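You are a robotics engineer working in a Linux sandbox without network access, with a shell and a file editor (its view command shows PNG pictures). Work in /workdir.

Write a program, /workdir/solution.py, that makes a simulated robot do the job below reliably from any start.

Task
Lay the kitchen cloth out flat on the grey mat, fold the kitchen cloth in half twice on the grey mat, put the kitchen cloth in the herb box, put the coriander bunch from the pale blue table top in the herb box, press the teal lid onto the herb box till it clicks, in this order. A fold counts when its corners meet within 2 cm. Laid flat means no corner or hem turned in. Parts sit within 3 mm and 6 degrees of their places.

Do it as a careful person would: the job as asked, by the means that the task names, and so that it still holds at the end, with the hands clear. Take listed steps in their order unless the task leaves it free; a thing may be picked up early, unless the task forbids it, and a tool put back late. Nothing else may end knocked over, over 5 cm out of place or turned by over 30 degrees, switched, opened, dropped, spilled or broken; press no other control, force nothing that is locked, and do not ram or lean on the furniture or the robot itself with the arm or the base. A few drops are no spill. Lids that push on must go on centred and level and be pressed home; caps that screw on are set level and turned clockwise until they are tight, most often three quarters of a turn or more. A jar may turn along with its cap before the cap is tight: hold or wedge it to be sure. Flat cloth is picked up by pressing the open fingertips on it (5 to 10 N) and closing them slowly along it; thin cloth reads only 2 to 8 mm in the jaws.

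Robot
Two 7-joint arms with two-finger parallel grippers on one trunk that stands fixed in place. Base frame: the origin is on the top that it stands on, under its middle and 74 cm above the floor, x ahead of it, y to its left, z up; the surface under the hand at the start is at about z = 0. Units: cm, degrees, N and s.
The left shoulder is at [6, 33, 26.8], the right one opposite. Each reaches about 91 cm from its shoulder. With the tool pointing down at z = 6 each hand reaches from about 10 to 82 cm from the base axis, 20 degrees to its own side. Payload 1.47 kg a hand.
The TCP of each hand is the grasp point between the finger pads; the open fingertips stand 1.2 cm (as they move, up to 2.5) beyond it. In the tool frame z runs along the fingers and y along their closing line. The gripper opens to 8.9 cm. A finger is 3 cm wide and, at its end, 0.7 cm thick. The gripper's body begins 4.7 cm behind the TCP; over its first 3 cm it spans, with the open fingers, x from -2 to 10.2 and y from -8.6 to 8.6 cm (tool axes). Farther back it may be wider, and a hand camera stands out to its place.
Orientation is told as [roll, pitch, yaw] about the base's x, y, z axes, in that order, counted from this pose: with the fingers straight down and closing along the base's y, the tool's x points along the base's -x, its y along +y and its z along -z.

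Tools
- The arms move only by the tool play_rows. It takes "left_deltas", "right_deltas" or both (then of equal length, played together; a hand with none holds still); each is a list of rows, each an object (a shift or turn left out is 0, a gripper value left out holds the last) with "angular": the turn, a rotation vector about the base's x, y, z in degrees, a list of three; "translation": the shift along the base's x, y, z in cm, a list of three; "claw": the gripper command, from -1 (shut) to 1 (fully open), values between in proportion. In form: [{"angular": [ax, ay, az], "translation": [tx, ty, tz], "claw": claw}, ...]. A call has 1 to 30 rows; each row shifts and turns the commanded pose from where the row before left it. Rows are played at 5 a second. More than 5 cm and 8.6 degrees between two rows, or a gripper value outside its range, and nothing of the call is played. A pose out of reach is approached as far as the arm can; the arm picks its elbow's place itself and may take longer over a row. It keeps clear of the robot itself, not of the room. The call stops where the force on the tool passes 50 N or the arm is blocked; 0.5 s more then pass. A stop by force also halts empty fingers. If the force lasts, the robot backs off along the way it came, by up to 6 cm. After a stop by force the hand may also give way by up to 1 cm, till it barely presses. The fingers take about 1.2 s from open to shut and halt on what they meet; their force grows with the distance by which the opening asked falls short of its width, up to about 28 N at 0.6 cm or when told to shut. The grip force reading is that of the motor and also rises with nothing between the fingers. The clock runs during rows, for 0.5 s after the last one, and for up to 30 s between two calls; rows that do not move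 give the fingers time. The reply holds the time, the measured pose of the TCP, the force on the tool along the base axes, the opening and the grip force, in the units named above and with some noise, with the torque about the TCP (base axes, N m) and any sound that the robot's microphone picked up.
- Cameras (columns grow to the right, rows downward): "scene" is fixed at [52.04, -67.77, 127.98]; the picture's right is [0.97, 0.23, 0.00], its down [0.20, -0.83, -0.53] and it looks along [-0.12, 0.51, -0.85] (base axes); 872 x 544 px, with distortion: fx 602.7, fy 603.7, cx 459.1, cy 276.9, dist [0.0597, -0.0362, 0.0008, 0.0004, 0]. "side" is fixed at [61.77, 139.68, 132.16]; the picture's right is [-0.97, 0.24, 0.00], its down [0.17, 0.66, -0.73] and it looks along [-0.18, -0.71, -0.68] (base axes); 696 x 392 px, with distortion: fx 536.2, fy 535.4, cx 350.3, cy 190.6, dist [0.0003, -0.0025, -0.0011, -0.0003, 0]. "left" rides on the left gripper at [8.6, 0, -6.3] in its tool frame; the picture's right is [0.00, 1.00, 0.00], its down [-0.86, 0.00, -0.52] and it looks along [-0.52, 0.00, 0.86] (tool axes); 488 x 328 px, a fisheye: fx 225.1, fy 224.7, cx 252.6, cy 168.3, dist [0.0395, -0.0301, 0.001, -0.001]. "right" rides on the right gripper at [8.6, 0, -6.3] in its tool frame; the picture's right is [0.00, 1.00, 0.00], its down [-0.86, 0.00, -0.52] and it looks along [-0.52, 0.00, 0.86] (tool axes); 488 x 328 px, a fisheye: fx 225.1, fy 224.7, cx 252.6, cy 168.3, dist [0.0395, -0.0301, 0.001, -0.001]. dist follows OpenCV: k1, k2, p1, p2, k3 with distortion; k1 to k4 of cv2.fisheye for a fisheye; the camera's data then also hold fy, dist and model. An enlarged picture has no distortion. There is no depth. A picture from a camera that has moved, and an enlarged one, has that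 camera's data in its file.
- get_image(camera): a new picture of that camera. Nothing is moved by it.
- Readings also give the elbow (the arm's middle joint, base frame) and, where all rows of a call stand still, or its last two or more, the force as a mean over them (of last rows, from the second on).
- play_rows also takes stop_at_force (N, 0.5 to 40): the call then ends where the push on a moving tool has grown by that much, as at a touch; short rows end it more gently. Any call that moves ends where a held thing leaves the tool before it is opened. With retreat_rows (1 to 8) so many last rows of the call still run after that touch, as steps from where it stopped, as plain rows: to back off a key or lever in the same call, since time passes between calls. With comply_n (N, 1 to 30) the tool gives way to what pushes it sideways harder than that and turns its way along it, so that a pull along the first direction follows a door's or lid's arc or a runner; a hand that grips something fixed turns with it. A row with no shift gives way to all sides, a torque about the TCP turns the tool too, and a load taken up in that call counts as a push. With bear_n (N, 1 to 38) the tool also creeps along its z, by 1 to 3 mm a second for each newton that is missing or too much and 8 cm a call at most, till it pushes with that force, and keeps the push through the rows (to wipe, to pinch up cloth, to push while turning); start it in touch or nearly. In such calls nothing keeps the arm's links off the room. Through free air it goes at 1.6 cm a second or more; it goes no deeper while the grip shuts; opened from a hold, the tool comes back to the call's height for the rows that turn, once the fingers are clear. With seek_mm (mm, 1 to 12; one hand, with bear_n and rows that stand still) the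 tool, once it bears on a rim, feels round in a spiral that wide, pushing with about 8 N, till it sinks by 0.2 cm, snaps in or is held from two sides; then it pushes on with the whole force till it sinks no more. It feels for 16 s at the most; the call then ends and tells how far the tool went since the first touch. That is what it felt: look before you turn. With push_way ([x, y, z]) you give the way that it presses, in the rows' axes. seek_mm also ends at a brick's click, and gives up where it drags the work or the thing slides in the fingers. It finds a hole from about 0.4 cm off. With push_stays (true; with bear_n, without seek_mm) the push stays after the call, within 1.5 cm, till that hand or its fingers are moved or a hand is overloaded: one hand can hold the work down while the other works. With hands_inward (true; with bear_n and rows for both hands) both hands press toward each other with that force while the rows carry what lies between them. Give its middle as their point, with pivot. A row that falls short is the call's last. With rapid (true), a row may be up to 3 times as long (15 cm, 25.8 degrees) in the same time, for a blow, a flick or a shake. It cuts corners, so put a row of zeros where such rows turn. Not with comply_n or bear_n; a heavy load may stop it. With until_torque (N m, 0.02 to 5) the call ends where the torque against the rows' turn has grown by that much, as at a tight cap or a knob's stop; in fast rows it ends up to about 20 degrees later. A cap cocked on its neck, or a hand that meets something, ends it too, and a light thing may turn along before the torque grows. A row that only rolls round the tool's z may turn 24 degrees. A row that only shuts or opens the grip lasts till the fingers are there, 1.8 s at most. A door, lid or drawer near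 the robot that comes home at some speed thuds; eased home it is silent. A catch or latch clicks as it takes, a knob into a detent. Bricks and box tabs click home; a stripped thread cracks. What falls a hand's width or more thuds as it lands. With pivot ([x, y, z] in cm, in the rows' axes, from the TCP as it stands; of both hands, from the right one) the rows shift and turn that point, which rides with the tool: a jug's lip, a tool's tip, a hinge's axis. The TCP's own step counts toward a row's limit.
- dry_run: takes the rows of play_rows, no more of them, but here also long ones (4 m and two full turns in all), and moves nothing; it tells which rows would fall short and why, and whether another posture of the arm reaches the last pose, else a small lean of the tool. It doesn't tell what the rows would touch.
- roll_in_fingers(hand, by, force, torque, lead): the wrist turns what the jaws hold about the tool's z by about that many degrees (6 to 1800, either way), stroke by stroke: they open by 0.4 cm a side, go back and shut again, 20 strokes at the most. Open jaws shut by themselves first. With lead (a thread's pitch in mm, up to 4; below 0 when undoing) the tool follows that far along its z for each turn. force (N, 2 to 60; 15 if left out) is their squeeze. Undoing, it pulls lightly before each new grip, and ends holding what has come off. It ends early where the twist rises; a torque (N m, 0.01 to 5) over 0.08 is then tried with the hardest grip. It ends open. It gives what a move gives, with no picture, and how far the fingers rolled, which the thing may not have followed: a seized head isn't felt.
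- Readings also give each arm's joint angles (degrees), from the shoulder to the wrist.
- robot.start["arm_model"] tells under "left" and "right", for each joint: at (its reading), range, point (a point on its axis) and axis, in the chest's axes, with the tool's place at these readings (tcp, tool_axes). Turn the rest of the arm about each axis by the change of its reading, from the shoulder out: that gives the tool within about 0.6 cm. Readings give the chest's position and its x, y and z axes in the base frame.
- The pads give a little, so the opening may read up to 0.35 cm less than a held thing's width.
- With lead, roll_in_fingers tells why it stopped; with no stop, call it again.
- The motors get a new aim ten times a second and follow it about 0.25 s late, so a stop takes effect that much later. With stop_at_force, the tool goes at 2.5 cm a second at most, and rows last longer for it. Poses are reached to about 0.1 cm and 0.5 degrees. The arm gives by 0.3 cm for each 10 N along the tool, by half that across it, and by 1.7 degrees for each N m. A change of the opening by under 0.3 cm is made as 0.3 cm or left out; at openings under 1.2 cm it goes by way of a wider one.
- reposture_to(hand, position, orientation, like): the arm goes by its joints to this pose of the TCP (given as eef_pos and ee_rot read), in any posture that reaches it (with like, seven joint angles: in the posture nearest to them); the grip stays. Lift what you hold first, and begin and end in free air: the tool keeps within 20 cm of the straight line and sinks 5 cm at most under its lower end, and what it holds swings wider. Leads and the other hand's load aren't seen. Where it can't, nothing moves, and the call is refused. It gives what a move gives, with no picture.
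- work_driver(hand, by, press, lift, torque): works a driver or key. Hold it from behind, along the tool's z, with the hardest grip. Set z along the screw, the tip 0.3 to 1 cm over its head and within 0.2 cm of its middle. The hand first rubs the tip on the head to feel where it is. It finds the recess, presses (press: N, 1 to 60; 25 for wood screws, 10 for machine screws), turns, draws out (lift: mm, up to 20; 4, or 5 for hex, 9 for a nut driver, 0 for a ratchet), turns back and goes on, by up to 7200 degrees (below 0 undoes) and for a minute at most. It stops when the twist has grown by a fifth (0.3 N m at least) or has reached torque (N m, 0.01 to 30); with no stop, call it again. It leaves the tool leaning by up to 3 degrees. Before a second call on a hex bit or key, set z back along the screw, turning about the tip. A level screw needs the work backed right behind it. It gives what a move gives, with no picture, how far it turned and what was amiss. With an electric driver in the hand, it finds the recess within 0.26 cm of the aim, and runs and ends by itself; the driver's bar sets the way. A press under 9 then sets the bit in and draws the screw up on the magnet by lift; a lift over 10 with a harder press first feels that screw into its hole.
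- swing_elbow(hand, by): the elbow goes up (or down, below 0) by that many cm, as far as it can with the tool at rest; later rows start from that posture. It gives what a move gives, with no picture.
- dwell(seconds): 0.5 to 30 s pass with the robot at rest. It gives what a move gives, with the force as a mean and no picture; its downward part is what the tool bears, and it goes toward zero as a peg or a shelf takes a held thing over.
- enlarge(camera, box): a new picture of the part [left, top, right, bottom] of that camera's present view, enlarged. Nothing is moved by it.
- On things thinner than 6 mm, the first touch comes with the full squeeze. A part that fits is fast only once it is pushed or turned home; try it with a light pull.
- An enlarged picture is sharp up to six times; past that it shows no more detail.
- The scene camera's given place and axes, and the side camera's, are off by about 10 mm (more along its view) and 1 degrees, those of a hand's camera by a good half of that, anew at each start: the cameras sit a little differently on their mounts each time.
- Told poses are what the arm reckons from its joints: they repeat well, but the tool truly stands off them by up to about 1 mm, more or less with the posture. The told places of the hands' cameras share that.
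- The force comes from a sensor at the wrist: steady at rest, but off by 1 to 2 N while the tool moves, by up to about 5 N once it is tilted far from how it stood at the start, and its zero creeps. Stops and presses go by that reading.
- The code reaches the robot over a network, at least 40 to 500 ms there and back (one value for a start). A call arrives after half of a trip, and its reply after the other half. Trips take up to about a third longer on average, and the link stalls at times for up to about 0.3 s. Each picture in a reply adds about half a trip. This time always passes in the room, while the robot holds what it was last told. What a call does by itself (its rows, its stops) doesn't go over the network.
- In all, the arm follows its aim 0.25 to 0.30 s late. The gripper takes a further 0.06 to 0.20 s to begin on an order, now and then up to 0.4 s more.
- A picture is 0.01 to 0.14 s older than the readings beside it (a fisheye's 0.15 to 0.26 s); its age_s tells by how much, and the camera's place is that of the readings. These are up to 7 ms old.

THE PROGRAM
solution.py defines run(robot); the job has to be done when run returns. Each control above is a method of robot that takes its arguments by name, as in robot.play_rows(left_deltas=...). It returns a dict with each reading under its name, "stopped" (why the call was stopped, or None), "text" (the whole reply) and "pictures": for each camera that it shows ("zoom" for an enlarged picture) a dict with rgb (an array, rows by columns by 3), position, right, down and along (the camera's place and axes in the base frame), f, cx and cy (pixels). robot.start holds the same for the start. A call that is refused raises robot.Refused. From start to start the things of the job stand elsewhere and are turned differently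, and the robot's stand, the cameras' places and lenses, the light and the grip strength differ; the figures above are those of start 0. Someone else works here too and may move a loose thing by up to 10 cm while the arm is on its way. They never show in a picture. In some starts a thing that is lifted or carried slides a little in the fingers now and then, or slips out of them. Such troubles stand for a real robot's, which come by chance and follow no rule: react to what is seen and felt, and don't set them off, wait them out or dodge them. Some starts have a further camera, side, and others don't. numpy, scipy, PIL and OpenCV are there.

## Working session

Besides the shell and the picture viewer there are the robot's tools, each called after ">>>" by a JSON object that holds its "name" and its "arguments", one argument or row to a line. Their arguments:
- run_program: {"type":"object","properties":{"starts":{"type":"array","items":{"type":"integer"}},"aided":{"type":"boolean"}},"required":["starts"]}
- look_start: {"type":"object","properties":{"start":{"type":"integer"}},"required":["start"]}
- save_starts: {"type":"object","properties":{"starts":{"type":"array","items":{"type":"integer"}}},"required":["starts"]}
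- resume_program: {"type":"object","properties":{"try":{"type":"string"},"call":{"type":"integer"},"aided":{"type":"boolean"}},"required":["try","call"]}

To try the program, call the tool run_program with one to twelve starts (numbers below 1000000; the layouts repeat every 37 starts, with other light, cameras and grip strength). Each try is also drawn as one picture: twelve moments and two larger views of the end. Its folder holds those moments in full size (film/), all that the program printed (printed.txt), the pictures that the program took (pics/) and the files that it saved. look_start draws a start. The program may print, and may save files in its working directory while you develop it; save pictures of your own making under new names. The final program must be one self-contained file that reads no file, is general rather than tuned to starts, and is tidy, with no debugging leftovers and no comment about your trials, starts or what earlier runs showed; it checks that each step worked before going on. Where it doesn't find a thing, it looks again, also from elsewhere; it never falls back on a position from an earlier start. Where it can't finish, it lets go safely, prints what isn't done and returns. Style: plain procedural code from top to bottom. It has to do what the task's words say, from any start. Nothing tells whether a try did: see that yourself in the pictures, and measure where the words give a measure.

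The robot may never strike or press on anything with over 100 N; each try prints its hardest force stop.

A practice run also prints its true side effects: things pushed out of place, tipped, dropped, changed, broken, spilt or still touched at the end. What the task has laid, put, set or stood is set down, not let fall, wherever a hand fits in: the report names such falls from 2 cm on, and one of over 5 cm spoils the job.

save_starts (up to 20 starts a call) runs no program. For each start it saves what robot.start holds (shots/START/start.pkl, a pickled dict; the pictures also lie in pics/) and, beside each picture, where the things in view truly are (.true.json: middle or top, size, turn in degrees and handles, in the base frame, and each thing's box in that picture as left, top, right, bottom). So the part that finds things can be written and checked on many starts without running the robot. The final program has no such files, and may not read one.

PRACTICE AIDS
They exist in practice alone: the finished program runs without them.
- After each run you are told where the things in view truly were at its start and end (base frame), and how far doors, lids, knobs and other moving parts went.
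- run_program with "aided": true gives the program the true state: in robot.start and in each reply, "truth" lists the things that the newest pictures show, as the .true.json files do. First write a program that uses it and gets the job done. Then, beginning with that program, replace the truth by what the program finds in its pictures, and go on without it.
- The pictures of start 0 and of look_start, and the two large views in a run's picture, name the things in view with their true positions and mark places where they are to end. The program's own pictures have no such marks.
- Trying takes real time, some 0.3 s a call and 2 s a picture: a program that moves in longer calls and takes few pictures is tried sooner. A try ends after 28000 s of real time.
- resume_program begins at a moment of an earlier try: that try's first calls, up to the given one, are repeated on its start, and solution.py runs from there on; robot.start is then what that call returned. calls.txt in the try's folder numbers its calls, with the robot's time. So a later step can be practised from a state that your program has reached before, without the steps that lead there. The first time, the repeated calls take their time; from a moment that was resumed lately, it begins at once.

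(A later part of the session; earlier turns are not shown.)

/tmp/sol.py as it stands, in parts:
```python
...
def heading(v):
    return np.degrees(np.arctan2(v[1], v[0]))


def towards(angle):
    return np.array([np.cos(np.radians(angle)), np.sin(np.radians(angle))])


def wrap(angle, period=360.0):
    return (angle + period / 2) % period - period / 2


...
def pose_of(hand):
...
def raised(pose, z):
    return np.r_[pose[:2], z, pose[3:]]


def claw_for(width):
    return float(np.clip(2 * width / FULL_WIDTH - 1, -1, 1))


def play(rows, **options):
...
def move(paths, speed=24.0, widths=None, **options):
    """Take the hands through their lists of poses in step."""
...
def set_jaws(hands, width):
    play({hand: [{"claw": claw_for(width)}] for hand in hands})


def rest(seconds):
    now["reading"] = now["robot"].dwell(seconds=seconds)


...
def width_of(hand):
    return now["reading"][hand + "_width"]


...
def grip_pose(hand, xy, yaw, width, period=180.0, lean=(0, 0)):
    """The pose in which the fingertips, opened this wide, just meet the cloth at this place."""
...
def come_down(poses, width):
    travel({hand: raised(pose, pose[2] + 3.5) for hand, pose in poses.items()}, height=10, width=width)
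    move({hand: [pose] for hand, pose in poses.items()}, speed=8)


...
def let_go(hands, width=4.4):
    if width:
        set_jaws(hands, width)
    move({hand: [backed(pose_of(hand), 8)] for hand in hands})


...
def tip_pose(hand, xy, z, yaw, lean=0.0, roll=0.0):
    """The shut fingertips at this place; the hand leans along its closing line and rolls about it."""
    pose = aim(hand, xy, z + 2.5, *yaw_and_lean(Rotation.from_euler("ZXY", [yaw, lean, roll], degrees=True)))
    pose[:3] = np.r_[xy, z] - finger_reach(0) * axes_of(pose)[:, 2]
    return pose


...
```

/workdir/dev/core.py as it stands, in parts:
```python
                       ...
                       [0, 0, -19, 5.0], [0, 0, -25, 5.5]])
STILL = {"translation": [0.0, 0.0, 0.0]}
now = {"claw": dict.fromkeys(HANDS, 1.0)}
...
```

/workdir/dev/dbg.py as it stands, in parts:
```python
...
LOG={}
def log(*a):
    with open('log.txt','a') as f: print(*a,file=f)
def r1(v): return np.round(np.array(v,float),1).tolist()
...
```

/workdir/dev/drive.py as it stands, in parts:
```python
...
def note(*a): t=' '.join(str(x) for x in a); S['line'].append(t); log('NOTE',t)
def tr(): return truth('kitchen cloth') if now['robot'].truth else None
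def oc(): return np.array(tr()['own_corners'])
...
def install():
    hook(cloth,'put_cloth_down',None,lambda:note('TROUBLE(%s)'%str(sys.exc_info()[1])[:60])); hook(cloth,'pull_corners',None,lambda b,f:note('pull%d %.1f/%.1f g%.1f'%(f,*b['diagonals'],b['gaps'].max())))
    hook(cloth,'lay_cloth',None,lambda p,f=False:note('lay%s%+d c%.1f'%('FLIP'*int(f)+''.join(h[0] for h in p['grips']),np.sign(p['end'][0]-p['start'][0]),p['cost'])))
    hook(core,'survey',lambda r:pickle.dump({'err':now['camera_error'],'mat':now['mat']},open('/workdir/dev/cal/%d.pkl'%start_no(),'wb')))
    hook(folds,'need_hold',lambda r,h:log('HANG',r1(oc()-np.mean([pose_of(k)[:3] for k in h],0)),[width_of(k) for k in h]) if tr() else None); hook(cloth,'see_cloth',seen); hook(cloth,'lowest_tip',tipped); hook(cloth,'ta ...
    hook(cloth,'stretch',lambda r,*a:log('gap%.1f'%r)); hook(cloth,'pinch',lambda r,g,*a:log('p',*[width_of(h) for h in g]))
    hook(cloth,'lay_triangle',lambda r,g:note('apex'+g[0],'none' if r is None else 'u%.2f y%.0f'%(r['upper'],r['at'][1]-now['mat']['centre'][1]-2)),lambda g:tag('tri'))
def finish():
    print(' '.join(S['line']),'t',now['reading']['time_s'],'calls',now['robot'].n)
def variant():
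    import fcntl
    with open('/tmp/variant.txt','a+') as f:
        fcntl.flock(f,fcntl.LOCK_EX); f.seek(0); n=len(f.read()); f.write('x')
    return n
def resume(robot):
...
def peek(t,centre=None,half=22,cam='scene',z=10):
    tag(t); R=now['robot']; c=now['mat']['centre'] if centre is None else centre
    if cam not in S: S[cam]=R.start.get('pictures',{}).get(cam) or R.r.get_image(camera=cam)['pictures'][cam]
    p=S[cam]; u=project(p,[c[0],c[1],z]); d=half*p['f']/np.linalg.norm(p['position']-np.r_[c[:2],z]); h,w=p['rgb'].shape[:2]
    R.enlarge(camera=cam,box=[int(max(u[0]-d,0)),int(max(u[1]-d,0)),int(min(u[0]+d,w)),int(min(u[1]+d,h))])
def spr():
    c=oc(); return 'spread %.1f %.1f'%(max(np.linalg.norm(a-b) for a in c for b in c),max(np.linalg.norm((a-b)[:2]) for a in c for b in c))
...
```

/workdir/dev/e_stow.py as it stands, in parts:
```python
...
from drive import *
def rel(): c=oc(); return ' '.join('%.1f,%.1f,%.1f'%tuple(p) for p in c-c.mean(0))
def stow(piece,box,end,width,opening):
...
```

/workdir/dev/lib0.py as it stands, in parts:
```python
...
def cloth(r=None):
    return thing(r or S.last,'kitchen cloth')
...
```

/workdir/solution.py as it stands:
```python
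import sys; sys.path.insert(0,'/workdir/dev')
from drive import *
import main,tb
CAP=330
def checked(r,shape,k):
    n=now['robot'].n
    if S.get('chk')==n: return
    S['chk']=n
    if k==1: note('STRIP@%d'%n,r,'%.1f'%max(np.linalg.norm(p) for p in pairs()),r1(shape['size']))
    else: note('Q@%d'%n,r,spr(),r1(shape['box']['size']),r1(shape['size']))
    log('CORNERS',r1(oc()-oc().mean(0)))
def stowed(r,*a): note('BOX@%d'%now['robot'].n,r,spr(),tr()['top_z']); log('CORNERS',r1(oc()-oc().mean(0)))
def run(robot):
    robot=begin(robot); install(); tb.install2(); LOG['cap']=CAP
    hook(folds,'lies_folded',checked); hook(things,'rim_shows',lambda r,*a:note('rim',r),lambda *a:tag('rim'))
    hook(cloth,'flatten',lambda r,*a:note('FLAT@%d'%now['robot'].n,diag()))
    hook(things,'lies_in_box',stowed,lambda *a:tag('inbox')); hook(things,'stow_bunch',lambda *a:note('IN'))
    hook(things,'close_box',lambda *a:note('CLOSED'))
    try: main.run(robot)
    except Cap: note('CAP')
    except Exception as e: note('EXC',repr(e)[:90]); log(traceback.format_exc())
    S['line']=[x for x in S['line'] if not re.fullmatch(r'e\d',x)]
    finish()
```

>>> {"name": "run_program", "arguments": {
  "starts": [12,13,14,17,18,20,21,23,24,25,26,27],
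  "aided": true
}}

```text
start 12: the program ran to its end; ended at 691 s after 330 calls; force stops 0; side effects: none; picture: runs/146_start12/film.png
truly, at the start (base frame, cm): kitchen cloth middle [31.5, 40.0, 2.2], its own corners [[27.3, 32.6, 0.5], [36.9, 34.4, 0.1], [30.8, 46.1, 3.9], [19.5, 38.0, 0.1]], 25% lying open; grey mat top [36.4, 8.0, 0.3], turned -90.0 degrees; herb box top [42.0, -26.1, 0.4], turned 46.0 degrees; coriander bunch middle [14.6, -21.3, 1.7], turned -169.0 degrees; herb box middle [42.0, -26.1, 3.5], turned 46.0 degrees; herb box lid middle [52.3, 49.7, 1.8], turned -72.0 degrees
truly, at the end (base frame, cm): kitchen cloth middle [35.9, 6.9, 0.5], its own corners [[49.3, -8.8, 0.4], [24.1, -9.8, 1.3], [22.4, 22.5, 1.0], [47.7, 23.9, 0.4]], 100% lying open; grey mat top [36.4, 8.0, 0.3], turned -90.0 degrees; herb box top [42.0, -26.1, 0.4], turned 46.0 degrees; coriander bunch middle [14.6, -21.3, 1.7], turned -169.0 degrees; herb box middle [42.0, -26.1, 3.5], turned 46.0 degrees; herb box lid middle [52.3, 49.7, 1.8], turned -72.0 degrees; rack post middle [40.4, -45.0, 10.1], turned -90.0 degrees; rack post middle [34.4, -45.0, 10.1], turned -90.0 degrees; post holder middle [31.4, -45.0, 1.8], turned -90.0 degrees; rack post middle [28.4, -45.0, 10.1], turned -90.0 degrees
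[0.25] r25/0.24 l35/0.15 apexl u0.91 y-4 l35/0.24 apexr u0.78 y-4 layr-1 c0.2 [0.9] pull1 38.8/39.3 g1.1 [0.96] FLAT@111 [41.4, 40.2] [0.51] STRIP@122 True 1.4 [33.0, 13.3] [0.3] Q@133 False spread 15.2 15.2 [17.3, 13.9] [22.1, 16.9] [0.3] r26/0.15 l35/0.20 apexl u0.97 y3 layl-1 c0.3 [0.96] pull0 39.8/41.2 g0.8 [0.95] pull1 41.3/39.6 g0.7 [0.99] FLAT@213 [41.1, 40.9] [0.51] STRIP@224 True 0.4 [32.7, 13.3] [0.29] Q@235 False spread 5.5 5.5 [17.6, 12.7] [17.8, 15.0] [0.29] e10 r17/0.24 l35/0.24 apexl u0.88 y4 layl-1 c0.2 [0.79] laylr-1 c0.1 [0.97] pull1 40.3/41.4 g1.2 [0.98] pull0 40.1/42.0 g0.3 CAP t 690.7 calls 330

start 13: the program ran to its end; ended at 747 s after 329 calls; force stops 0; side effects: none; picture: runs/146_start13/film.png
truly, at the start (base frame, cm): kitchen cloth middle [26.7, 48.2, 2.2], its own corners [[23.9, 38.9, 0.4], [31.7, 40.6, 0.1], [27.2, 55.3, 0.1], [14.9, 52.0, 0.1]], 24% lying open; grey mat top [36.4, 18.0, 0.3], turned -90.0 degrees; herb box top [38.7, -15.5, 0.4], turned -86.0 degrees; coriander bunch middle [18.9, -8.6, 1.7], turned 66.0 degrees; herb box middle [38.7, -15.5, 3.5], turned -86.0 degrees; herb box lid middle [53.5, 58.6, 1.8], turned 151.0 degrees
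truly, at the end (base frame, cm): kitchen cloth middle [40.2, -16.4, 0.8], its own corners [[45.3, -8.0, 0.5], [45.2, -8.2, 1.2], [45.6, -8.1, 1.4], [45.4, -8.4, 2.4]], 26% lying open; grey mat top [36.4, 18.0, 0.3], turned -90.0 degrees; herb box top [39.5, -17.4, 0.4], turned -85.0 degrees; coriander bunch middle [39.8, -16.8, 2.5], turned 92.0 degrees; herb box middle [39.5, -17.4, 3.5], turned -85.0 degrees; herb box lid middle [39.5, -17.4, 8.1], turned 95.0 degrees; rack post middle [40.4, -35.0, 10.1], turned -90.0 degrees; rack post middle [34.4, -35.0, 10.1], turned -90.0 degrees; rack post middle [28.4, -35.0, 10.1], turned -90.0 degrees; post holder middle [31.4, -35.0, 1.8], turned -90.0 degrees; rack post middle [22.4, -35.0, 10.1], turned -90.0 degrees; yellow basket middle [33.4, -49.5, 3.1], turned 0.0 degrees; post cap middle [42.1, -63.0, 0.9], turned -90.0 degrees; post cap middle [47.7, -63.0, 0.9], turned -90.0 degrees; green basket middle [27.4, -75.0, 3.1], turned -90.0 degrees
Done.
[0.24] r30/0.25 l35/0.17 apexl u0.94 y-3 l36/0.17 apexr u0.97 y-4 layr-1 c0.5 [0.45] TROUBLE(the cloth is not in the fingers) [0.45] r34/0.20 l32/0.20 r36/0.31 apexl u0.97 y-5 l34/0.25 apexr u0.76 y-5 layr-1 c0.5 [0.88] pull1 38.9/39.3 g1.3 [0.96] FLAT@225 [40.2, 40.4] [0.51] STRIP@236 True 1.2 [33.1, 13.3] [0.26] Q@247 True spread 1.8 1.6 [16.8, 12.9] [17.0, 13.3] rim 94 BOX@266 False spread 1.8 1.6 1.9 [0.27] Q@268 True spread 1.8 1.6 [16.7, 13.0] [17.0, 13.3] rim 79 BOX@286 True spread 1.9 0.4 3.0 carry z3.2 IN takel z10.5 press True CLOSED TROUBLE(None) t 746.4 calls 329

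start 14: the program ran to its end; ended at 805 s after 330 calls; force stops 0; side effects: hb cloth is still touched; picture: runs/146_start14/film.png
truly, at the start (base frame, cm): kitchen cloth middle [27.3, 38.9, 2.0], its own corners [[25.9, 29.5, 0.1], [34.4, 31.5, 0.2], [27.8, 48.2, 0.4], [16.2, 38.4, 0.1]], 24% lying open; grey mat top [36.4, 8.0, 0.3], turned -90.0 degrees; herb box top [54.4, -28.3, 0.4], turned 165.0 degrees; coriander bunch middle [17.4, -15.7, 1.7], turned 107.0 degrees; herb box middle [54.4, -28.3, 3.5], turned 165.0 degrees; herb box lid middle [53.5, 43.6, 1.8], turned -146.0 degrees; rack post middle [40.4, -45.0, 10.1], turned -90.0 degrees; rack post middle [34.4, -45.0, 10.1], turned -90.0 degrees
truly, at the end (base frame, cm): kitchen cloth middle [41.8, -24.2, 14.1], its own corners [[43.5, -18.6, 7.4], [43.7, -18.8, 7.4], [42.3, -17.8, 7.2], [43.4, -18.4, 7.4]], 6% lying open; grey mat top [36.4, 8.0, 0.3], turned -90.0 degrees; herb box top [54.4, -28.3, 0.4], turned 165.0 degrees; coriander bunch middle [17.4, -15.7, 1.7], turned 107.0 degrees; herb box middle [54.4, -28.3, 3.5], turned 165.0 degrees; herb box lid middle [53.5, 43.6, 1.8], turned -146.0 degrees; rack post middle [40.4, -45.0, 10.1], turned -90.0 degrees; rack post middle [34.4, -45.0, 10.1], turned -90.0 degrees; rack post middle [28.4, -45.0, 10.1], turned -90.0 degrees; post holder middle [31.4, -45.0, 1.8], turned -90.0 degrees; rack post middle [22.4, -45.0, 10.1], turned -90.0 degrees; yellow basket middle [33.4, -59.5, 3.1], turned 0.0 degrees
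[0.24] r29/0.20 notip l30/0.48 r28/0.20 l27/0.29 notip r23/0.24 TROUBLE(the cloth does not come to hang from one corner) [0.29] r32/0.16 notip l34/0.20 apexl u0.97 y-2 l27/0.24 r28/0.29 l27/0.20 r36/0.20 apexr u0.97 y-5 layr-1 c0.2 [0.94] pull1 40.4/40.6 g0.8 [0.97] FLAT@298 [40.8, 40.4] [0.48] STRIP@309 True 0.6 [32.5, 13.9] [0.26] Q@320 True spread 1.3 1.1 [16.8, 13.2] [17.0, 13.5] CAP t 804.6 calls 330

start 17: the program ran to its end; ended at 683 s after 330 calls; force stops 0; side effects: hb cloth is still touched; picture: runs/146_start17/film.png
truly, at the start (base frame, cm): kitchen cloth middle [24.9, 41.2, 2.1], its own corners [[22.8, 32.1, 0.5], [29.1, 34.1, 0.1], [24.8, 48.3, 0.1], [13.3, 49.1, 0.7]], 23% lying open; grey mat top [36.4, 8.0, 0.3], turned -90.0 degrees; herb box top [40.5, -26.0, 0.4], turned -101.0 degrees; coriander bunch middle [17.0, -20.3, 1.7], turned 95.0 degrees; herb box middle [40.5, -26.0, 3.5], turned -101.0 degrees; herb box lid middle [51.6, 39.6, 1.8], turned -4.0 degrees; rack post middle [40.4, -45.0, 10.1], turned -90.0 degrees; rack post middle [34.4, -45.0, 10.1], turned -90.0 degrees
truly, at the end (base frame, cm): kitchen cloth middle [38.2, 16.0, 1.3], its own corners [[33.4, 7.6, 0.4], [33.3, 11.5, 0.4], [31.0, 9.3, 1.0], [33.6, 7.2, 0.4]], 24% lying open; grey mat top [36.4, 8.0, 0.3], turned -90.0 degrees; herb box top [40.5, -26.0, 0.4], turned -101.0 degrees; coriander bunch middle [17.0, -20.3, 1.7], turned 95.0 degrees; herb box middle [40.5, -26.0, 3.5], turned -101.0 degrees; herb box lid middle [51.6, 39.6, 1.8], turned -4.0 degrees; rack post middle [34.4, -45.0, 10.1], turned -90.0 degrees; rack post middle [40.4, -45.0, 10.1], turned -90.0 degrees; rack post middle [28.4, -45.0, 10.1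], turned -90.0 degrees; rack post middle [22.4, -45.0, 10.1], turned -90.0 degrees; post holder middle [31.4, -45.0, 1.8], turned -90.0 degrees; yellow basket middle [33.4, -59.5, 3.1], turned 0.0 degrees
[0.23] r32/0.15 l36/0.15 apexl none l36/0.15 r35/0.11 apexl u0.93 y-6 l34/0.27 apexr u0.97 y-5 layr-1 c0.2 [0.85] laylr+1 c0.0 [0.99] pull1 41.0/40.8 g1.2 [0.99] layFLIPlr-1 c0.0 [0.68] laylr+1 c0.0 [0.98] pull0 41.0/41.3 g1.0 [0.98] FLAT@202 [40.4, 41.3] [0.51] STRIP@213 True 0.5 [32.8, 13.3] [0.33] Q@224 False spread 11.7 11.7 [20.4, 13.5] [22.5, 16.2] [0.33] r27/0.15 l35/0.11 apexl u0.96 y4 layl-1 c0.2 [0.76] laylr+1 c0.1 [0.96] pull0 39.7/41.8 g0.9 [0.98] FLAT@312 [41.7, 40.6] [0.51] STRIP@323 True 1.1 [33.1, 13.1] CAP t 682.7 calls 330

start 18: the program ran to its end; ended at 726 s after 330 calls; force stops 0; side effects: hb cloth is still touched; picture: runs/146_start18/film.png
truly, at the start (base frame, cm): kitchen cloth middle [22.5, 51.5, 1.8], its own corners [[17.9, 43.5, 0.1], [25.7, 44.5, 0.1], [28.5, 59.0, 0.3], [13.5, 52.1, 0.1]], 27% lying open; grey mat top [36.4, 18.0, 0.3], turned -90.0 degrees; herb box top [49.3, -16.0, 0.4], turned 161.0 degrees; coriander bunch middle [19.5, -20.2, 1.7], turned -180.0 degrees; herb box middle [49.3, -16.0, 3.5], turned 161.0 degrees; herb box lid middle [51.3, 65.3, 1.8], turned -143.0 degrees; rack post middle [40.4, -35.0, 10.1], turned -90.0 degrees
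truly, at the end (base frame, cm): kitchen cloth middle [36.5, 15.6, 1.1], its own corners [[28.6, 33.0, 4.6], [47.8, 30.8, 0.4], [46.8, -1.6, 0.4], [27.9, 4.3, 0.5]], 74% lying open; grey mat top [36.4, 18.0, 0.3], turned -90.0 degrees; herb box top [49.3, -16.0, 0.4], turned 161.0 degrees; coriander bunch middle [19.5, -20.2, 1.7], turned -180.0 degrees; herb box middle [49.3, -16.0, 3.5], turned 161.0 degrees; herb box lid middle [51.3, 65.3, 1.8], turned -143.0 degrees; post holder middle [31.4, -35.0, 1.8], turned -90.0 degrees; rack post middle [28.4, -35.0, 10.1], turned -90.0 degrees; rack post middle [34.4, -35.0, 10.1], turned -90.0 degrees; rack post middle [22.4, -35.0, 10.1], turned -90.0 degrees; rack post middle [40.4, -35.0, 10.1], turned -90.0 degrees
[0.27] r35/0.19 l35/0.16 apexl u0.98 y-5 l36/0.19 apexr u0.96 y-5 layr-1 c0.6 [0.84] laylr+1 c0.0 [0.95] pull1 41.4/40.2 g0.4 [0.99] FLAT@126 [41.4, 40.7] [0.51] STRIP@137 True 1.0 [33.2, 13.2] [0.32] Q@148 False spread 11.5 11.4 [17.8, 15.7] [19.9, 18.2] [0.32] r27/0.19 l24/0.24 r25/0.24 l23/0.24 r25/0.19 TROUBLE(the cloth does not come to hang from one corner) [0.27] r28/0.19 l36/0.16 apexl u0.98 y-4 l36/0.13 apexr u0.96 y-4 layr-1 c0.5 CAP t 726.0 calls 330

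start 20: the program ran to its end; ended at 657 s after 330 calls; force stops 0; side effects: hb cloth is still touched; picture: runs/146_start20/film.png
truly, at the start (base frame, cm): kitchen cloth middle [24.1, 52.2, 1.9], its own corners [[23.3, 44.8, 0.1], [30.3, 47.8, 0.1], [23.0, 57.9, 4.6], [12.5, 47.6, 0.1]], 27% lying open; grey mat top [36.4, 18.0, 0.3], turned -90.0 degrees; herb box top [41.8, -17.7, 0.4], turned 90.0 degrees; coriander bunch middle [10.5, -11.3, 1.7], turned -22.0 degrees; herb box middle [41.8, -17.7, 3.5], turned 90.0 degrees; herb box lid middle [51.8, 54.3, 1.8], turned 37.0 degrees; rack post middle [40.4, -35.0, 10.1], turned -90.0 degrees; rack post middle [34.4, -35.0, 10.1], turned -90.0 degrees
truly, at the end (base frame, cm): kitchen cloth middle [58.9, 24.2, 21.7], its own corners [[58.4, 3.1, 27.7], [58.6, 24.5, 21.1], [58.7, 38.2, 7.0], [57.8, 32.8, 24.4]], 15% lying open; grey mat top [36.4, 18.0, 0.3], turned -90.0 degrees; herb box top [41.8, -17.7, 0.4], turned 90.0 degrees; coriander bunch middle [10.5, -11.3, 1.7], turned -22.0 degrees; herb box middle [41.8, -17.7, 3.5], turned 90.0 degrees; herb box lid middle [51.8, 54.3, 1.8], turned 37.0 degrees
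[0.27] r27/0.23 l33/0.21 apexl u0.97 y-3 l35/0.17 apexr u0.96 y-5 layr-1 c0.5 [0.87] laylr+1 c0.0 [0.97] pull1 41.7/40.5 g1.2 [0.99] layFLIPlr+1 c0.0 [0.7] laylr-1 c0.4 [0.93] layFLIPlr-1 c0.3 [0.72] laylr+1 c0.1 [0.93] laylr-1 c0.4 [0.94] pull1 40.2/41.3 g2.9 [0.98] pull1 40.4/41.7 g1.6 [0.98] layFLIPlr-1 c0.3 [0.65] r40/0.13 notip l36/0.27 apexl none l36/0.27 r35/0.17 apexl u0.99 y3 layl-1 c0.5 CAP t 656.7 calls 330

start 21: the program ran to its end; ended at 672 s after 330 calls; force stops 0; side effects: none; picture: runs/146_start21/film.png
truly, at the start (base frame, cm): kitchen cloth middle [23.8, 54.0, 1.6], its own corners [[20.4, 45.8, 0.1], [28.0, 47.1, 0.1], [27.9, 62.0, 0.3], [13.2, 57.1, 0.1]], 26% lying open; grey mat top [36.4, 18.0, 0.3], turned -90.0 degrees; herb box top [44.7, -16.8, 0.4], turned -97.0 degrees; coriander bunch middle [13.8, -14.0, 1.7], turned -137.0 degrees; herb box middle [44.7, -16.8, 3.5], turned -97.0 degrees; herb box lid middle [54.7, 61.8, 1.8], turned -28.0 degrees; rack post middle [40.4, -35.0, 10.1], turned -90.0 degrees
truly, at the end (base frame, cm): kitchen cloth middle [35.4, 17.6, 0.5], its own corners [[46.1, 0.6, 0.4], [21.6, 3.8, 1.0], [24.5, 34.3, 0.4], [49.6, 32.7, 0.4]], 94% lying open; grey mat top [36.4, 18.0, 0.3], turned -90.0 degrees; herb box top [44.7, -16.8, 0.4], turned -97.0 degrees; coriander bunch middle [13.8, -14.0, 1.7], turned -137.0 degrees; herb box middle [44.7, -16.8, 3.5], turned -97.0 degrees; herb box lid middle [54.7, 61.8, 1.8], turned -28.0 degrees; rack post middle [40.4, -35.0, 10.1], turned -90.0 degrees; rack post middle [34.4, -35.0, 10.1], turned -90.0 degrees; post holder middle [31.4, -35.0, 1.8], turned -90.0 degrees; rack post middle [28.4, -35.0, 10.1],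 turned -90.0 degrees
[0.26] r27/1.12 l33/0.40 apexl none l33/0.23 r27/0.26 l26/0.79 l29/0.26 r31/0.23 l29/0.23 TROUBLE(the cloth does not come to hang from one corner) [0.28] r24/0.23 l31/0.13 r34/0.20 apexl none l33/0.23 r34/0.20 apexl u0.84 y-3 l34/0.20 apexr u0.98 y-4 layr-1 c0.6 [0.85] pull1 39.1/38.6 g1.4 [0.94] pull0 39.5/41.2 g0.6 CAP t 671.9 calls 330

start 23: the program ran to its end; ended at 713 s after 330 calls; force stops 0; side effects: hb cloth is still touched; picture: runs/146_start23/film.png
truly, at the start (base frame, cm): kitchen cloth middle [22.6, 53.2, 1.9], its own corners [[17.1, 44.5, 0.1], [24.9, 44.2, 0.1], [27.3, 60.6, 0.1], [13.5, 55.5, 0.1]], 27% lying open; grey mat top [36.4, 18.0, 0.3], turned -90.0 degrees; herb box top [37.6, -17.7, 0.4], turned 87.0 degrees; coriander bunch middle [12.3, -20.4, 1.7], turned 3.0 degrees; herb box middle [37.6, -17.7, 3.5], turned 87.0 degrees; herb box lid middle [57.1, 51.3, 1.8], turned -32.0 degrees
truly, at the end (base frame, cm): kitchen cloth middle [36.0, 16.5, 0.5], its own corners [[25.6, 32.6, 0.7], [48.7, 30.7, 1.5], [47.5, 0.4, 0.6], [23.3, 1.3, 1.4]], 97% lying open; grey mat top [36.4, 18.0, 0.3], turned -90.0 degrees; herb box top [37.6, -17.7, 0.4], turned 87.0 degrees; coriander bunch middle [12.3, -20.4, 1.7], turned 3.0 degrees; herb box middle [37.6, -17.7, 3.5], turned 87.0 degrees; herb box lid middle [57.1, 51.3, 1.8], turned -32.0 degrees; rack post middle [40.4, -35.0, 10.1], turned -90.0 degrees; rack post middle [34.4, -35.0, 10.1], turned -90.0 degrees; post holder middle [31.4, -35.0, 1.8], turned -90.0 degrees; rack post middle [28.4, -35.0, 10.1], turned -90.0 degrees
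[0.27] r29/0.20 l35/0.23 apexl u0.88 y5 layl-1 c0.5 [0.86] pull0 37.9/38.7 g1.1 [0.94] pull0 40.1/40.3 g0.9 [0.98] FLAT@95 [41.3, 40.5] [0.52] STRIP@106 True 0.7 [33.0, 13.3] [0.29] Q@117 False spread 4.8 4.7 [18.3, 13.7] [18.8, 14.3] [0.29] r20/0.29 e11 l21/0.29 r23/0.29 e14 l24/0.23 r23/0.29 TROUBLE(the cloth does not come to hang from one corner) [0.25] r35/0.23 l35/0.23 apexl u0.96 y3 layl-1 c0.5 [0.83] pull1 37.5/39.1 g2.1 [0.88] pull0 37.1/42.0 g1.2 [0.93] layFLIPlr+1 c0.3 [0.63] laylr-1 c0.4 [0.97] pull0 40.9/41.2 g1.7 CAP t 713.1 calls 330

start 24: the program ran to its end; ended at 496 s after 231 calls; force stops 0; side effects: none; picture: runs/146_start24/film.png
truly, at the start (base frame, cm): kitchen cloth middle [23.5, 46.1, 1.9], its own corners [[23.4, 35.2, 0.3], [29.7, 38.9, 0.1], [23.2, 54.3, 0.2], [15.6, 45.5, 0.1]], 26% lying open; grey mat top [36.4, 8.0, 0.3], turned -90.0 degrees; herb box top [54.4, -24.9, 0.4], turned -145.0 degrees; coriander bunch middle [29.2, -25.4, 1.7], turned -79.0 degrees; herb box middle [54.4, -24.9, 3.5], turned -145.0 degrees; herb box lid middle [56.9, 40.5, 1.8], turned -45.0 degrees
truly, at the end (base frame, cm): kitchen cloth middle [55.6, -24.0, 1.2], its own corners [[45.6, -23.9, 0.5], [46.5, -23.1, 0.7], [48.8, -21.3, 0.5], [47.9, -24.1, 0.5]], 23% lying open; grey mat top [36.4, 8.0, 0.3], turned -90.0 degrees; herb box top [54.5, -24.8, 0.4], turned -145.0 degrees; coriander bunch middle [54.8, -24.2, 3.0], turned 32.0 degrees; herb box middle [54.5, -24.8, 3.5], turned -145.0 degrees; herb box lid middle [54.5, -24.8, 8.1], turned 35.0 degrees; rack post middle [40.4, -45.0, 10.1], turned -90.0 degrees; rack post middle [34.4, -45.0, 10.1], turned -90.0 degrees; rack post middle [28.4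, -45.0, 10.1], turned -90.0 degrees; post holder middle [31.4, -45.0, 1.8], turned -90.0 degrees; rack post middle [22.4, -45.0, 10.1], turned -90.0 degrees; yellow basket middle [33.4, -59.5, 3.1], turned 0.0 degrees
Done.
[0.26] r29/0.27 l37/0.27 apexl u0.97 y-5 l38/0.20 apexr u0.96 y-4 layr-1 c0.2 [0.79] laylr-1 c0.0 [0.82] laylr+1 c0.0 [0.97] FLAT@135 [40.4, 40.3] [0.51] STRIP@146 True 0.6 [33.2, 13.5] [0.25] Q@157 True spread 2.9 2.9 [15.9, 13.3] [17.1, 13.9] rim 76 BOX@175 True spread 4.3 4.3 4.1 carry bunch [-0.2, 0.5] z 1.7 tilt 0 0.0 z3.5 bunch [-0.5, 0.1] z 3.0 tilt 6 0.0 IN takel z4.5 taker z10.5 press True CLOSED TROUBLE(None) t 495.5 calls 231

start 25: the program ran to its end; ended at 681 s after 330 calls; force stops 0; side effects: hb cloth is still touched; picture: runs/146_start25/film.png
truly, at the start (base frame, cm): kitchen cloth middle [31.1, 55.2, 1.9], its own corners [[28.4, 45.9, 0.1], [34.4, 45.5, 0.1], [27.0, 62.1, 0.3], [20.4, 59.0, 0.1]], 24% lying open; grey mat top [36.4, 18.0, 0.3], turned -90.0 degrees; herb box top [45.4, -18.3, 0.4], turned 166.0 degrees; coriander bunch middle [13.2, -15.0, 1.7], turned -109.0 degrees; herb box middle [45.4, -18.3, 3.5], turned 166.0 degrees; herb box lid middle [57.5, 51.4, 1.8], turned 80.0 degrees; rack post middle [40.4, -35.0, 10.1], turned -90.0 degrees; rack post middle [34.4, -35.0, 10.1], turned -90.0 degrees
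truly, at the end (base frame, cm): kitchen cloth middle [34.9, 16.2, 35.3], its own corners [[36.3, 20.6, 16.8], [29.8, 13.1, 28.3], [34.9, 11.8, 47.4], [34.3, 16.5, 34.2]], 11% lying open; grey mat top [36.4, 18.0, 0.3], turned -90.0 degrees; herb box top [45.4, -18.3, 0.4], turned 166.0 degrees; coriander bunch middle [13.2, -15.0, 1.7], turned -109.0 degrees; herb box middle [45.4, -18.3, 3.5], turned 166.0 degrees; herb box lid middle [57.5, 51.4, 1.8], turned 80.0 degrees
[0.24] r29/0.29 l31/0.23 r29/0.23 l34/0.20 apexl u0.95 y-4 l34/0.20 apexr u0.96 y-5 layr-1 c0.5 [0.84] laylr+1 c0.0 [0.92] pull0 38.6/42.2 g1.6 [0.9] layFLIPlr+1 c0.0 [0.65] laylr-1 c0.3 [0.96] pull1 40.7/41.7 g1.2 [0.97] FLAT@198 [39.7, 40.6] [0.51] STRIP@209 True 1.2 [32.9, 13.3] [0.26] Q@220 False spread 3.1 3.0 [16.6, 13.4] [17.5, 14.1] [0.26] r18/0.20 l27/0.35 e10 r27/0.29 l32/0.29 r34/0.20 apexl none CAP t 680.9 calls 330

start 26: the program ran to its end; ended at 426 s after 215 calls; force stops 0; side effects: none; picture: runs/146_start26/film.png
truly, at the start (base frame, cm): kitchen cloth middle [21.1, 53.8, 2.2], its own corners [[13.3, 48.4, 0.8], [23.6, 46.1, 0.1], [23.8, 61.1, 0.1], [11.1, 55.8, 0.1]], 24% lying open; grey mat top [36.4, 18.0, 0.3], turned -90.0 degrees; herb box top [43.5, -15.6, 0.4], turned 38.0 degrees; coriander bunch middle [16.3, -19.5, 1.7], turned 106.0 degrees; herb box middle [43.5, -15.6, 3.5], turned 38.0 degrees; herb box lid middle [55.9, 51.8, 1.8], turned -87.0 degrees
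truly, at the end (base frame, cm): kitchen cloth middle [43.9, -15.5, 1.0], its own corners [[52.9, -16.2, 0.8], [52.6, -16.3, 1.9], [54.8, -12.8, 0.8], [53.0, -15.9, 0.7]], 25% lying open; grey mat top [36.4, 18.0, 0.3], turned -90.0 degrees; herb box top [43.5, -15.9, 0.4], turned 38.0 degrees; coriander bunch middle [44.0, -15.6, 2.8], turned 37.0 degrees; herb box middle [43.5, -15.9, 3.5], turned 38.0 degrees; herb box lid middle [43.5, -15.9, 8.1], turned -142.0 degrees; rack post middle [40.4, -35.0, 10.1], turned -90.0 degrees; rack post middle [34.4, -35.0, 10.1], turned -90.0 degrees; rack post middle [28.4, -35.0, 10.1], turned -90.0 degrees; post holder middle [31.4, -35.0, 1.8], turned -90.0 degrees; rack post middle [22.4, -35.0, 10.1], turned -90.0 degrees; yellow basket middle [33.4, -49.5, 3.1], turned 0.0 degrees; post cap middle [42.1, -63.0, 0.9], turned -90.0 degrees; post cap middle [47.7, -63.0, 0.9], turned -90.0 degrees; green basket middle [27.4, -75.0, 3.1], turned -90.0 degrees
Done.
[0.24] r31/0.27 l37/0.19 apexl u0.96 y-5 l36/0.23 apexr u0.94 y-4 layr-1 c0.5 [0.89] pull1 40.2/38.4 g0.7 [0.98] pull0 40.2/41.8 g0.2 [0.98] FLAT@116 [41.0, 41.5] [0.51] STRIP@127 True 0.9 [33.1, 13.4] [0.25] Q@138 True spread 1.9 1.4 [16.5, 13.2] [16.9, 13.7] rim 87 BOX@157 True spread 4.0 3.9 3.6 carry bunch [0.5, -0.5] z 1.7 tilt 0 0.0 z3.8 carry z3.4 bunch [-0.2, -0.2] z 2.8 tilt 4 0.0 IN takel z10.6 press True CLOSED TROUBLE(None) t 425.6 calls 215

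start 27: the program ran to its end; ended at 573 s after 250 calls; force stops 0; side effects: none; picture: runs/146_start27/film.png
truly, at the start (base frame, cm): kitchen cloth middle [29.9, 56.5, 2.1], its own corners [[28.2, 46.2, 0.2], [34.9, 49.2, 0.1], [33.6, 66.5, 0.6], [24.7, 54.9, 0.3]], 25% lying open; grey mat top [36.4, 18.0, 0.3], turned -90.0 degrees; herb box top [40.6, -15.9, 0.4], turned 89.0 degrees; coriander bunch middle [11.4, -4.9, 1.7], turned 66.0 degrees; herb box middle [40.6, -15.9, 3.5], turned 89.0 degrees; herb box lid middle [54.9, 50.7, 1.8], turned 8.0 degrees
truly, at the end (base frame, cm): kitchen cloth middle [49.4, -15.4, 0.9], its own corners [[55.8, -7.4, 0.5], [54.5, -9.2, 0.5], [56.6, -9.1, 0.5], [54.6, -7.2, 0.6]], 25% lying open; grey mat top [36.4, 18.0, 0.3], turned -90.0 degrees; herb box top [49.3, -15.8, 0.4], turned 90.0 degrees; coriander bunch middle [49.1, -15.3, 2.6], turned 89.0 degrees; herb box middle [49.3, -15.8, 3.5], turned 90.0 degrees; herb box lid middle [49.3, -15.8, 8.1], turned -90.0 degrees; rack post middle [40.4, -35.0, 10.1], turned -90.0 degrees; rack post middle [34.4, -35.0, 10.1], turned -90.0 degrees; rack post middle [28.4, -35.0, 10.1], turned -90.0 degrees; yellow basket middle [33.4, -49.5, 3.1], turned 0.0 degrees; post holder middle [31.4, -35.0, 1.8], turned -90.0 degrees; rack post middle [22.4, -35.0, 10.1], turned -90.0 degrees; post cap middle [42.1, -63.0, 0.9], turned -90.0 degrees; post cap middle [47.7, -63.0, 0.9], turned -90.0 degrees; green basket middle [27.4, -75.0, 3.1], turned -90.0 degrees
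Done.
[0.25] r34/0.20 l32/0.20 r33/0.20 apexl u0.77 y-5 l35/0.20 apexr u0.97 y5 r33/0.26 apexl u0.97 y4 layl-1 c0.5 [0.71] laylr+1 c0.0 [0.98] pull0 40.7/41.7 g0.4 [0.99] FLAT@167 [41.5, 40.4] [0.51] STRIP@178 True 0.7 [33.2, 13.4] [0.25] Q@189 True spread 2.2 2.2 [16.1, 13.0] [16.6, 13.3] rim 77 BOX@207 True spread 2.7 2.7 3.7 carry bunch [-0.1, -0.4] z 1.7 tilt 0 0.0 z3.3 IN box:None takel z10.6 press True CLOSED TROUBLE(None) t 573.0 calls 250
```

```bash
cd /workdir; cat > dev/q.py <<'E'
import sys,glob,re,cv2,numpy as np
ims=[]
for d in sorted(sum([glob.glob(f'/workdir/runs/{q}_start*') for q in sys.argv[1].split('+')],[])):
    L=open(d+'/log.txt').read().split('\n')
    for i,l in enumerate(L):
        if l.startswith('NOTE Q@'):
            k=max(j for j in range(i) if L[j].startswith('NOTE STRIP')); blk=L[k:i]
            hang=[x[5:] .replace(' ','') for x in blk if x.startswith('HANG')]
            n=int([x for x in blk if x.startswith('SEEN')][-1].split()[1])
            print(d.split('start')[-1],l[5:34],'\n   ',*hang,'\n   ',L[i+1][8:].replace(' ',''))
            im=cv2.imread(d+'/shape%02d.png'%n); ims.append(cv2.resize(im,(330,330),interpolation=cv2.INTER_AREA))
ims+=[ims[0]*0]*(-len(ims)%6)
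cv2.imwrite('/tmp/m.png',np.vstack([np.hstack(ims[i:i+6]) for i in range(0,len(ims),6)]))
E
python3 dev/q.py 146
```

```text
12 Q@133 False spread 15.2 15.2  
    [[-5.0,-13.6,-2.3],[-4.7,-12.0,-1.5],[-6.5,12.6,-1.9],[-6.0,12.6,-2.2]][1.04] [[-1.8,3.0,-17.5],[-6.9,-2.3,-15.6],[-6.6,0.6,-15.2],[0.2,12.9,-17.5]][0.95] 
    [[6.5,-8.0,-0.1],[-6.2,0.0,0.4],[-5.0,0.8,-0.1],[4.7,7.1,-0.1]]
12 Q@235 False spread 5.5 5.5 [1 
    [[-6.2,11.8,-2.4],[-6.3,12.1,-2.6],[-5.9,-13.1,-2.4],[-5.9,-12.0,-2.2]][0.59] [[-6.1,0.3,-14.5],[-6.0,-0.9,-14.5],[-4.9,-1.7,-17.5],[-6.2,-5.7,-12.1]][0.48] 
    [[0.2,1.0,-0.1],[0.4,0.4,0.2],[1.0,-3.2,-0.1],[-1.6,1.6,0.1]]
13 Q@247 True spread 1.8 1.6 [16 
    [[-6.3,12.0,-2.2],[-6.1,12.1,-2.6],[-5.1,-12.9,-2.2],[-5.4,-12.2,-1.5]][0.45] [[-7.0,-0.3,-14.3],[-5.4,-1.2,-15.0],[-6.0,-1.4,-15.0],[-6.3,-3.6,-14.0]][0.39] 
    [[-0.6,0.7,-0.7],[0.2,-0.1,-0.2],[0.3,-0.6,0.0],[0.1,0.1,0.8]]
13 Q@268 True spread 1.8 1.6 [16 
    [[-6.3,12.0,-2.2],[-6.1,12.1,-2.6],[-5.1,-12.9,-2.2],[-5.4,-12.2,-1.5]][0.45] [[-7.0,-0.3,-14.3],[-5.4,-1.2,-15.0],[-6.0,-1.4,-15.0],[-6.3,-3.6,-14.0]][0.39] [[-6.7,-10.9,-1.7],[-5.9,-11.7,-1.2],[-5.8,-12.2,-1.0],[-6.1,-11.5,-0.2]][7.64] [[-6.3,-10.9,-10.4],[-5.4,-11.7,-9.9],[-5.3,-12.2,-9.8],[-5.6,-11.5,-8.9]][7.39] [[-6.7,26.5,-14.8],[-5.8,25.7,-14.4],[-5.7,25.2,-14.2],[-6.0,25.9,-13.4]][7.39] 
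    [[-0.7,0.7,-0.6],[0.2,-0.1,-0.1],[0.4,-0.6,-0.0],[0.0,0.1,0.8]]
14 Q@320 True spread 1.3 1.1 [16 
    [[-5.1,12.2,-2.6],[-5.2,12.2,-2.5],[-6.2,-12.2,-2.1],[-5.9,-12.4,-2.6]][0.4] [[-5.4,0.0,-14.6],[-5.5,0.2,-14.7],[-6.6,-1.1,-14.3],[-5.9,-0.4,-14.8]][0.4] 
    [[0.5,0.0,-0.2],[0.1,0.5,-0.2],[-0.6,-0.2,0.4],[-0.1,-0.4,0.0]]
17 Q@224 False spread 11.7 11.7  
    [[-5.8,-11.8,-2.4],[-5.8,-12.9,-2.6],[-5.7,12.7,-2.6],[-5.9,12.5,-2.5]][0.99] [[-4.9,-1.0,-16.1],[-1.9,2.0,-17.5],[2.3,7.8,-17.5],[-5.4,1.7,-14.9]][0.95] 
    [[-3.0,1.9,-0.0],[-0.1,-4.3,0.0],[6.9,-1.0,-0.0],[-3.9,3.4,0.0]]
18 Q@148 False spread 11.5 11.4  
    [[-5.9,-13.8,-2.6],[-5.7,-12.6,-1.9],[-6.1,12.6,-2.4],[-6.4,12.3,-2.6]][0.99] [[-0.3,5.6,-17.6],[-6.8,0.1,-15.4],[-6.0,0.3,-14.9],[-0.5,12.9,-17.6]][0.96] 
    [[4.3,-5.2,0.6],[-5.5,0.2,0.1],[-4.1,0.8,-0.1],[5.2,4.2,-0.6]]
23 Q@117 False spread 4.8 4.7 [1 
    [[-6.3,-12.1,-2.4],[-5.5,-13.3,-2.0],[-5.8,12.6,-2.6],[-5.5,11.8,-2.4]][0.49] [[-6.4,-1.0,-14.5],[-3.1,-2.9,-17.6],[-5.9,-0.6,-15.0],[-5.5,-0.1,-14.4]][0.49] 
    [[-1.6,0.6,-0.3],[1.9,-2.6,0.7],[-0.1,0.5,-0.1],[-0.1,1.5,-0.3]]
24 Q@157 True spread 2.9 2.9 [15 
    [[-5.2,-13.1,-2.6],[-5.6,-12.6,-2.5],[-5.9,12.5,-2.0],[-5.6,12.5,-2.6]][0.71] [[-5.4,-2.0,-15.8],[-5.9,-1.8,-14.5],[-5.6,2.4,-14.6],[-5.8,-1.6,-14.7]][0.68] 
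    [[0.7,-1.1,-0.0],[0.1,-0.1,0.5],[-0.9,1.3,-0.5],[0.1,0.1,0.1]]
25 Q@220 False spread 3.1 3.0 [1 
    [[-5.6,-12.2,-2.6],[-5.2,-12.0,-1.6],[-5.4,11.9,-1.7],[-5.7,12.5,-2.6]][0.43] [[-5.8,-0.8,-14.4],[-5.7,-2.9,-14.1],[-4.8,-0.4,-14.9],[-3.4,-2.2,-15.9]][0.43] 
    [[-0.9,0.2,-0.5],[-0.6,0.2,0.7],[-0.1,1.0,-0.5],[1.7,-1.3,0.3]]
26 Q@138 True spread 1.9 1.4 [16 
    [[-5.8,-12.5,-2.6],[-5.7,-12.3,-1.7],[-6.4,12.1,-2.4],[-6.4,12.4,-2.6]][0.49] [[-6.0,-1.0,-15.0],[-5.9,-2.3,-14.6],[-7.0,0.6,-14.3],[-6.6,-0.4,-14.8]][0.46] 
    [[0.3,-0.3,-0.2],[0.5,-0.3,0.9],[-0.5,0.7,-0.3],[-0.2,-0.1,-0.3]]
27 Q@189 True spread 2.2 2.2 [16 
    [[-5.5,13.9,-2.8],[-5.3,12.7,-2.6],[-6.2,-12.7,-2.7],[-6.1,-12.5,-2.8]][0.73] [[-5.7,0.6,-16.1],[-5.6,0.7,-14.7],[-6.6,-2.6,-14.2],[-5.0,-1.4,-15.4]][0.4] 
    [[0.1,-0.7,-0.1],[-0.4,1.2,0.0],[-0.5,0.2,0.0],[0.8,-0.7,0.1]]
```

View /tmp/m.png

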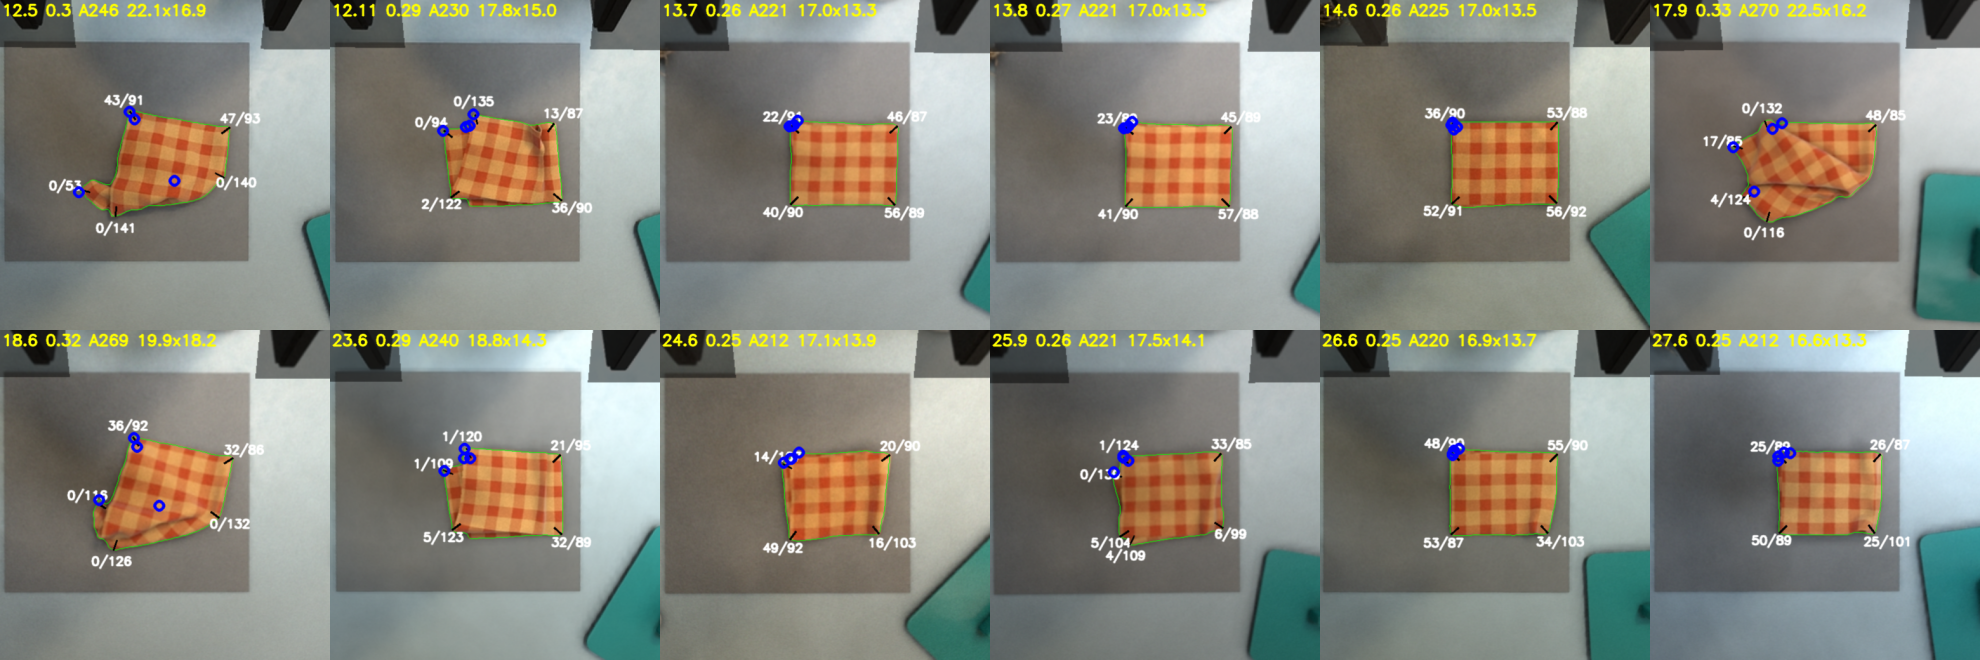

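```bash
cd /workdir/dev; cat > e_fold.py <<'E'
import sys; sys.path.insert(0,'/workdir/dev')
from drive import *
def rel(o=None): c=oc(); return ' '.join('%.1f,%.1f,%.1f'%tuple(p) for p in c-(c.mean(0) if o is None else o))
H='left'
def close(a,b,force=10,step=.5):
    play({H:[STILL]*2},bear_n=force)
    n=int(np.ceil((a-b)/step))
    play({H:[{'claw':claw_for(w),'translation':[0.02*(-1)**i,0,0.001]} for i,w in enumerate(np.linspace(a,b,n+1)[1:])]+[{'claw':claw_for(b)}]},bear_n=force)
def fold(box,seed,wide,force,off):
    yaw=wrap(box['angle']-90,180)-180; place=box['centre']+[off,0]
    start=now['mat']['centre']+[2,-17]
    if seed:
        cloth.come_down({H:grip_pose(H,place,yaw,seed,360)},seed); close(seed,0,force); note('s',width_of(H))
        move({H:[raised(pose_of(H),pose_of(H)[2]+1.5)]},speed=8); set_jaws([H],wide); note('top',tr()['top_z'])
        move({H:[grip_pose(H,place,yaw,wide,360)]},speed=8)
    else: cloth.come_down({H:grip_pose(H,place,yaw,wide,360)},wide)
    close(wide,0,force); note('w',width_of(H),r1(oc()[:,1]-place[1]),'top',tr()['top_z'])
    move({H:[tip_pose(H,place,17,yaw),tip_pose(H,start,16,-180,20)]},speed=10); rest(1)
    note('w',width_of(H),'hang',rel(pose_of(H)[:3])); peek('hang',start,12,z=10)
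    slope=((1,13.3,20),(16.5,10,20),(25.5,4,22),(30,1.5,25))
    move({H:[tip_pose(H,start+[0,run],z,-180,lean) for run,z,lean in slope]},speed=14)
    let_go([H],2.0)
V=[(4.0,7.0,10,0),(0,8.9,10,0),(0,6.0,10,0)]
def run(robot):
    m=resume(robot); LOG['cap']=30; v=V[variant()%len(V)]; note(v)
    try:
        c=oc()[:,:2]; e=c[c[:,1]>m[1]].mean(0)-c[c[:,1]<m[1]].mean(0); a=heading(e)
        fold({'centre':c.mean(0)+6.3*towards(a-90),'angle':a},*v); note(spr(),rel())
    except Cap: note('CAP')
    except Exception as e: note('EXC',repr(e)[:90]); log(traceback.format_exc())
    finish()
E
rm -f /tmp/variant.txt; cp e_fold.py ../solution.py; grep -n "^12[0-4] " ../runs/146_start12/log.txt | cut -c1-80; sed -n 120,125p ../runs/146_start12/calls.txt | cut -c1-100
```

```text
381:120 play_rows w596 t264.0 
385:121 play_rows w599 t268.3 
389:122 enlarge w600 left tri
394:123 play_rows w602 t270.8 
397:124 play_rows w604 t272.1 
120 264.0 s play_rows
121 268.3 s play_rows
122 268.5 s enlarge
123 270.8 s play_rows
124 272.1 s play_rows
125 273.2 s play_rows
```

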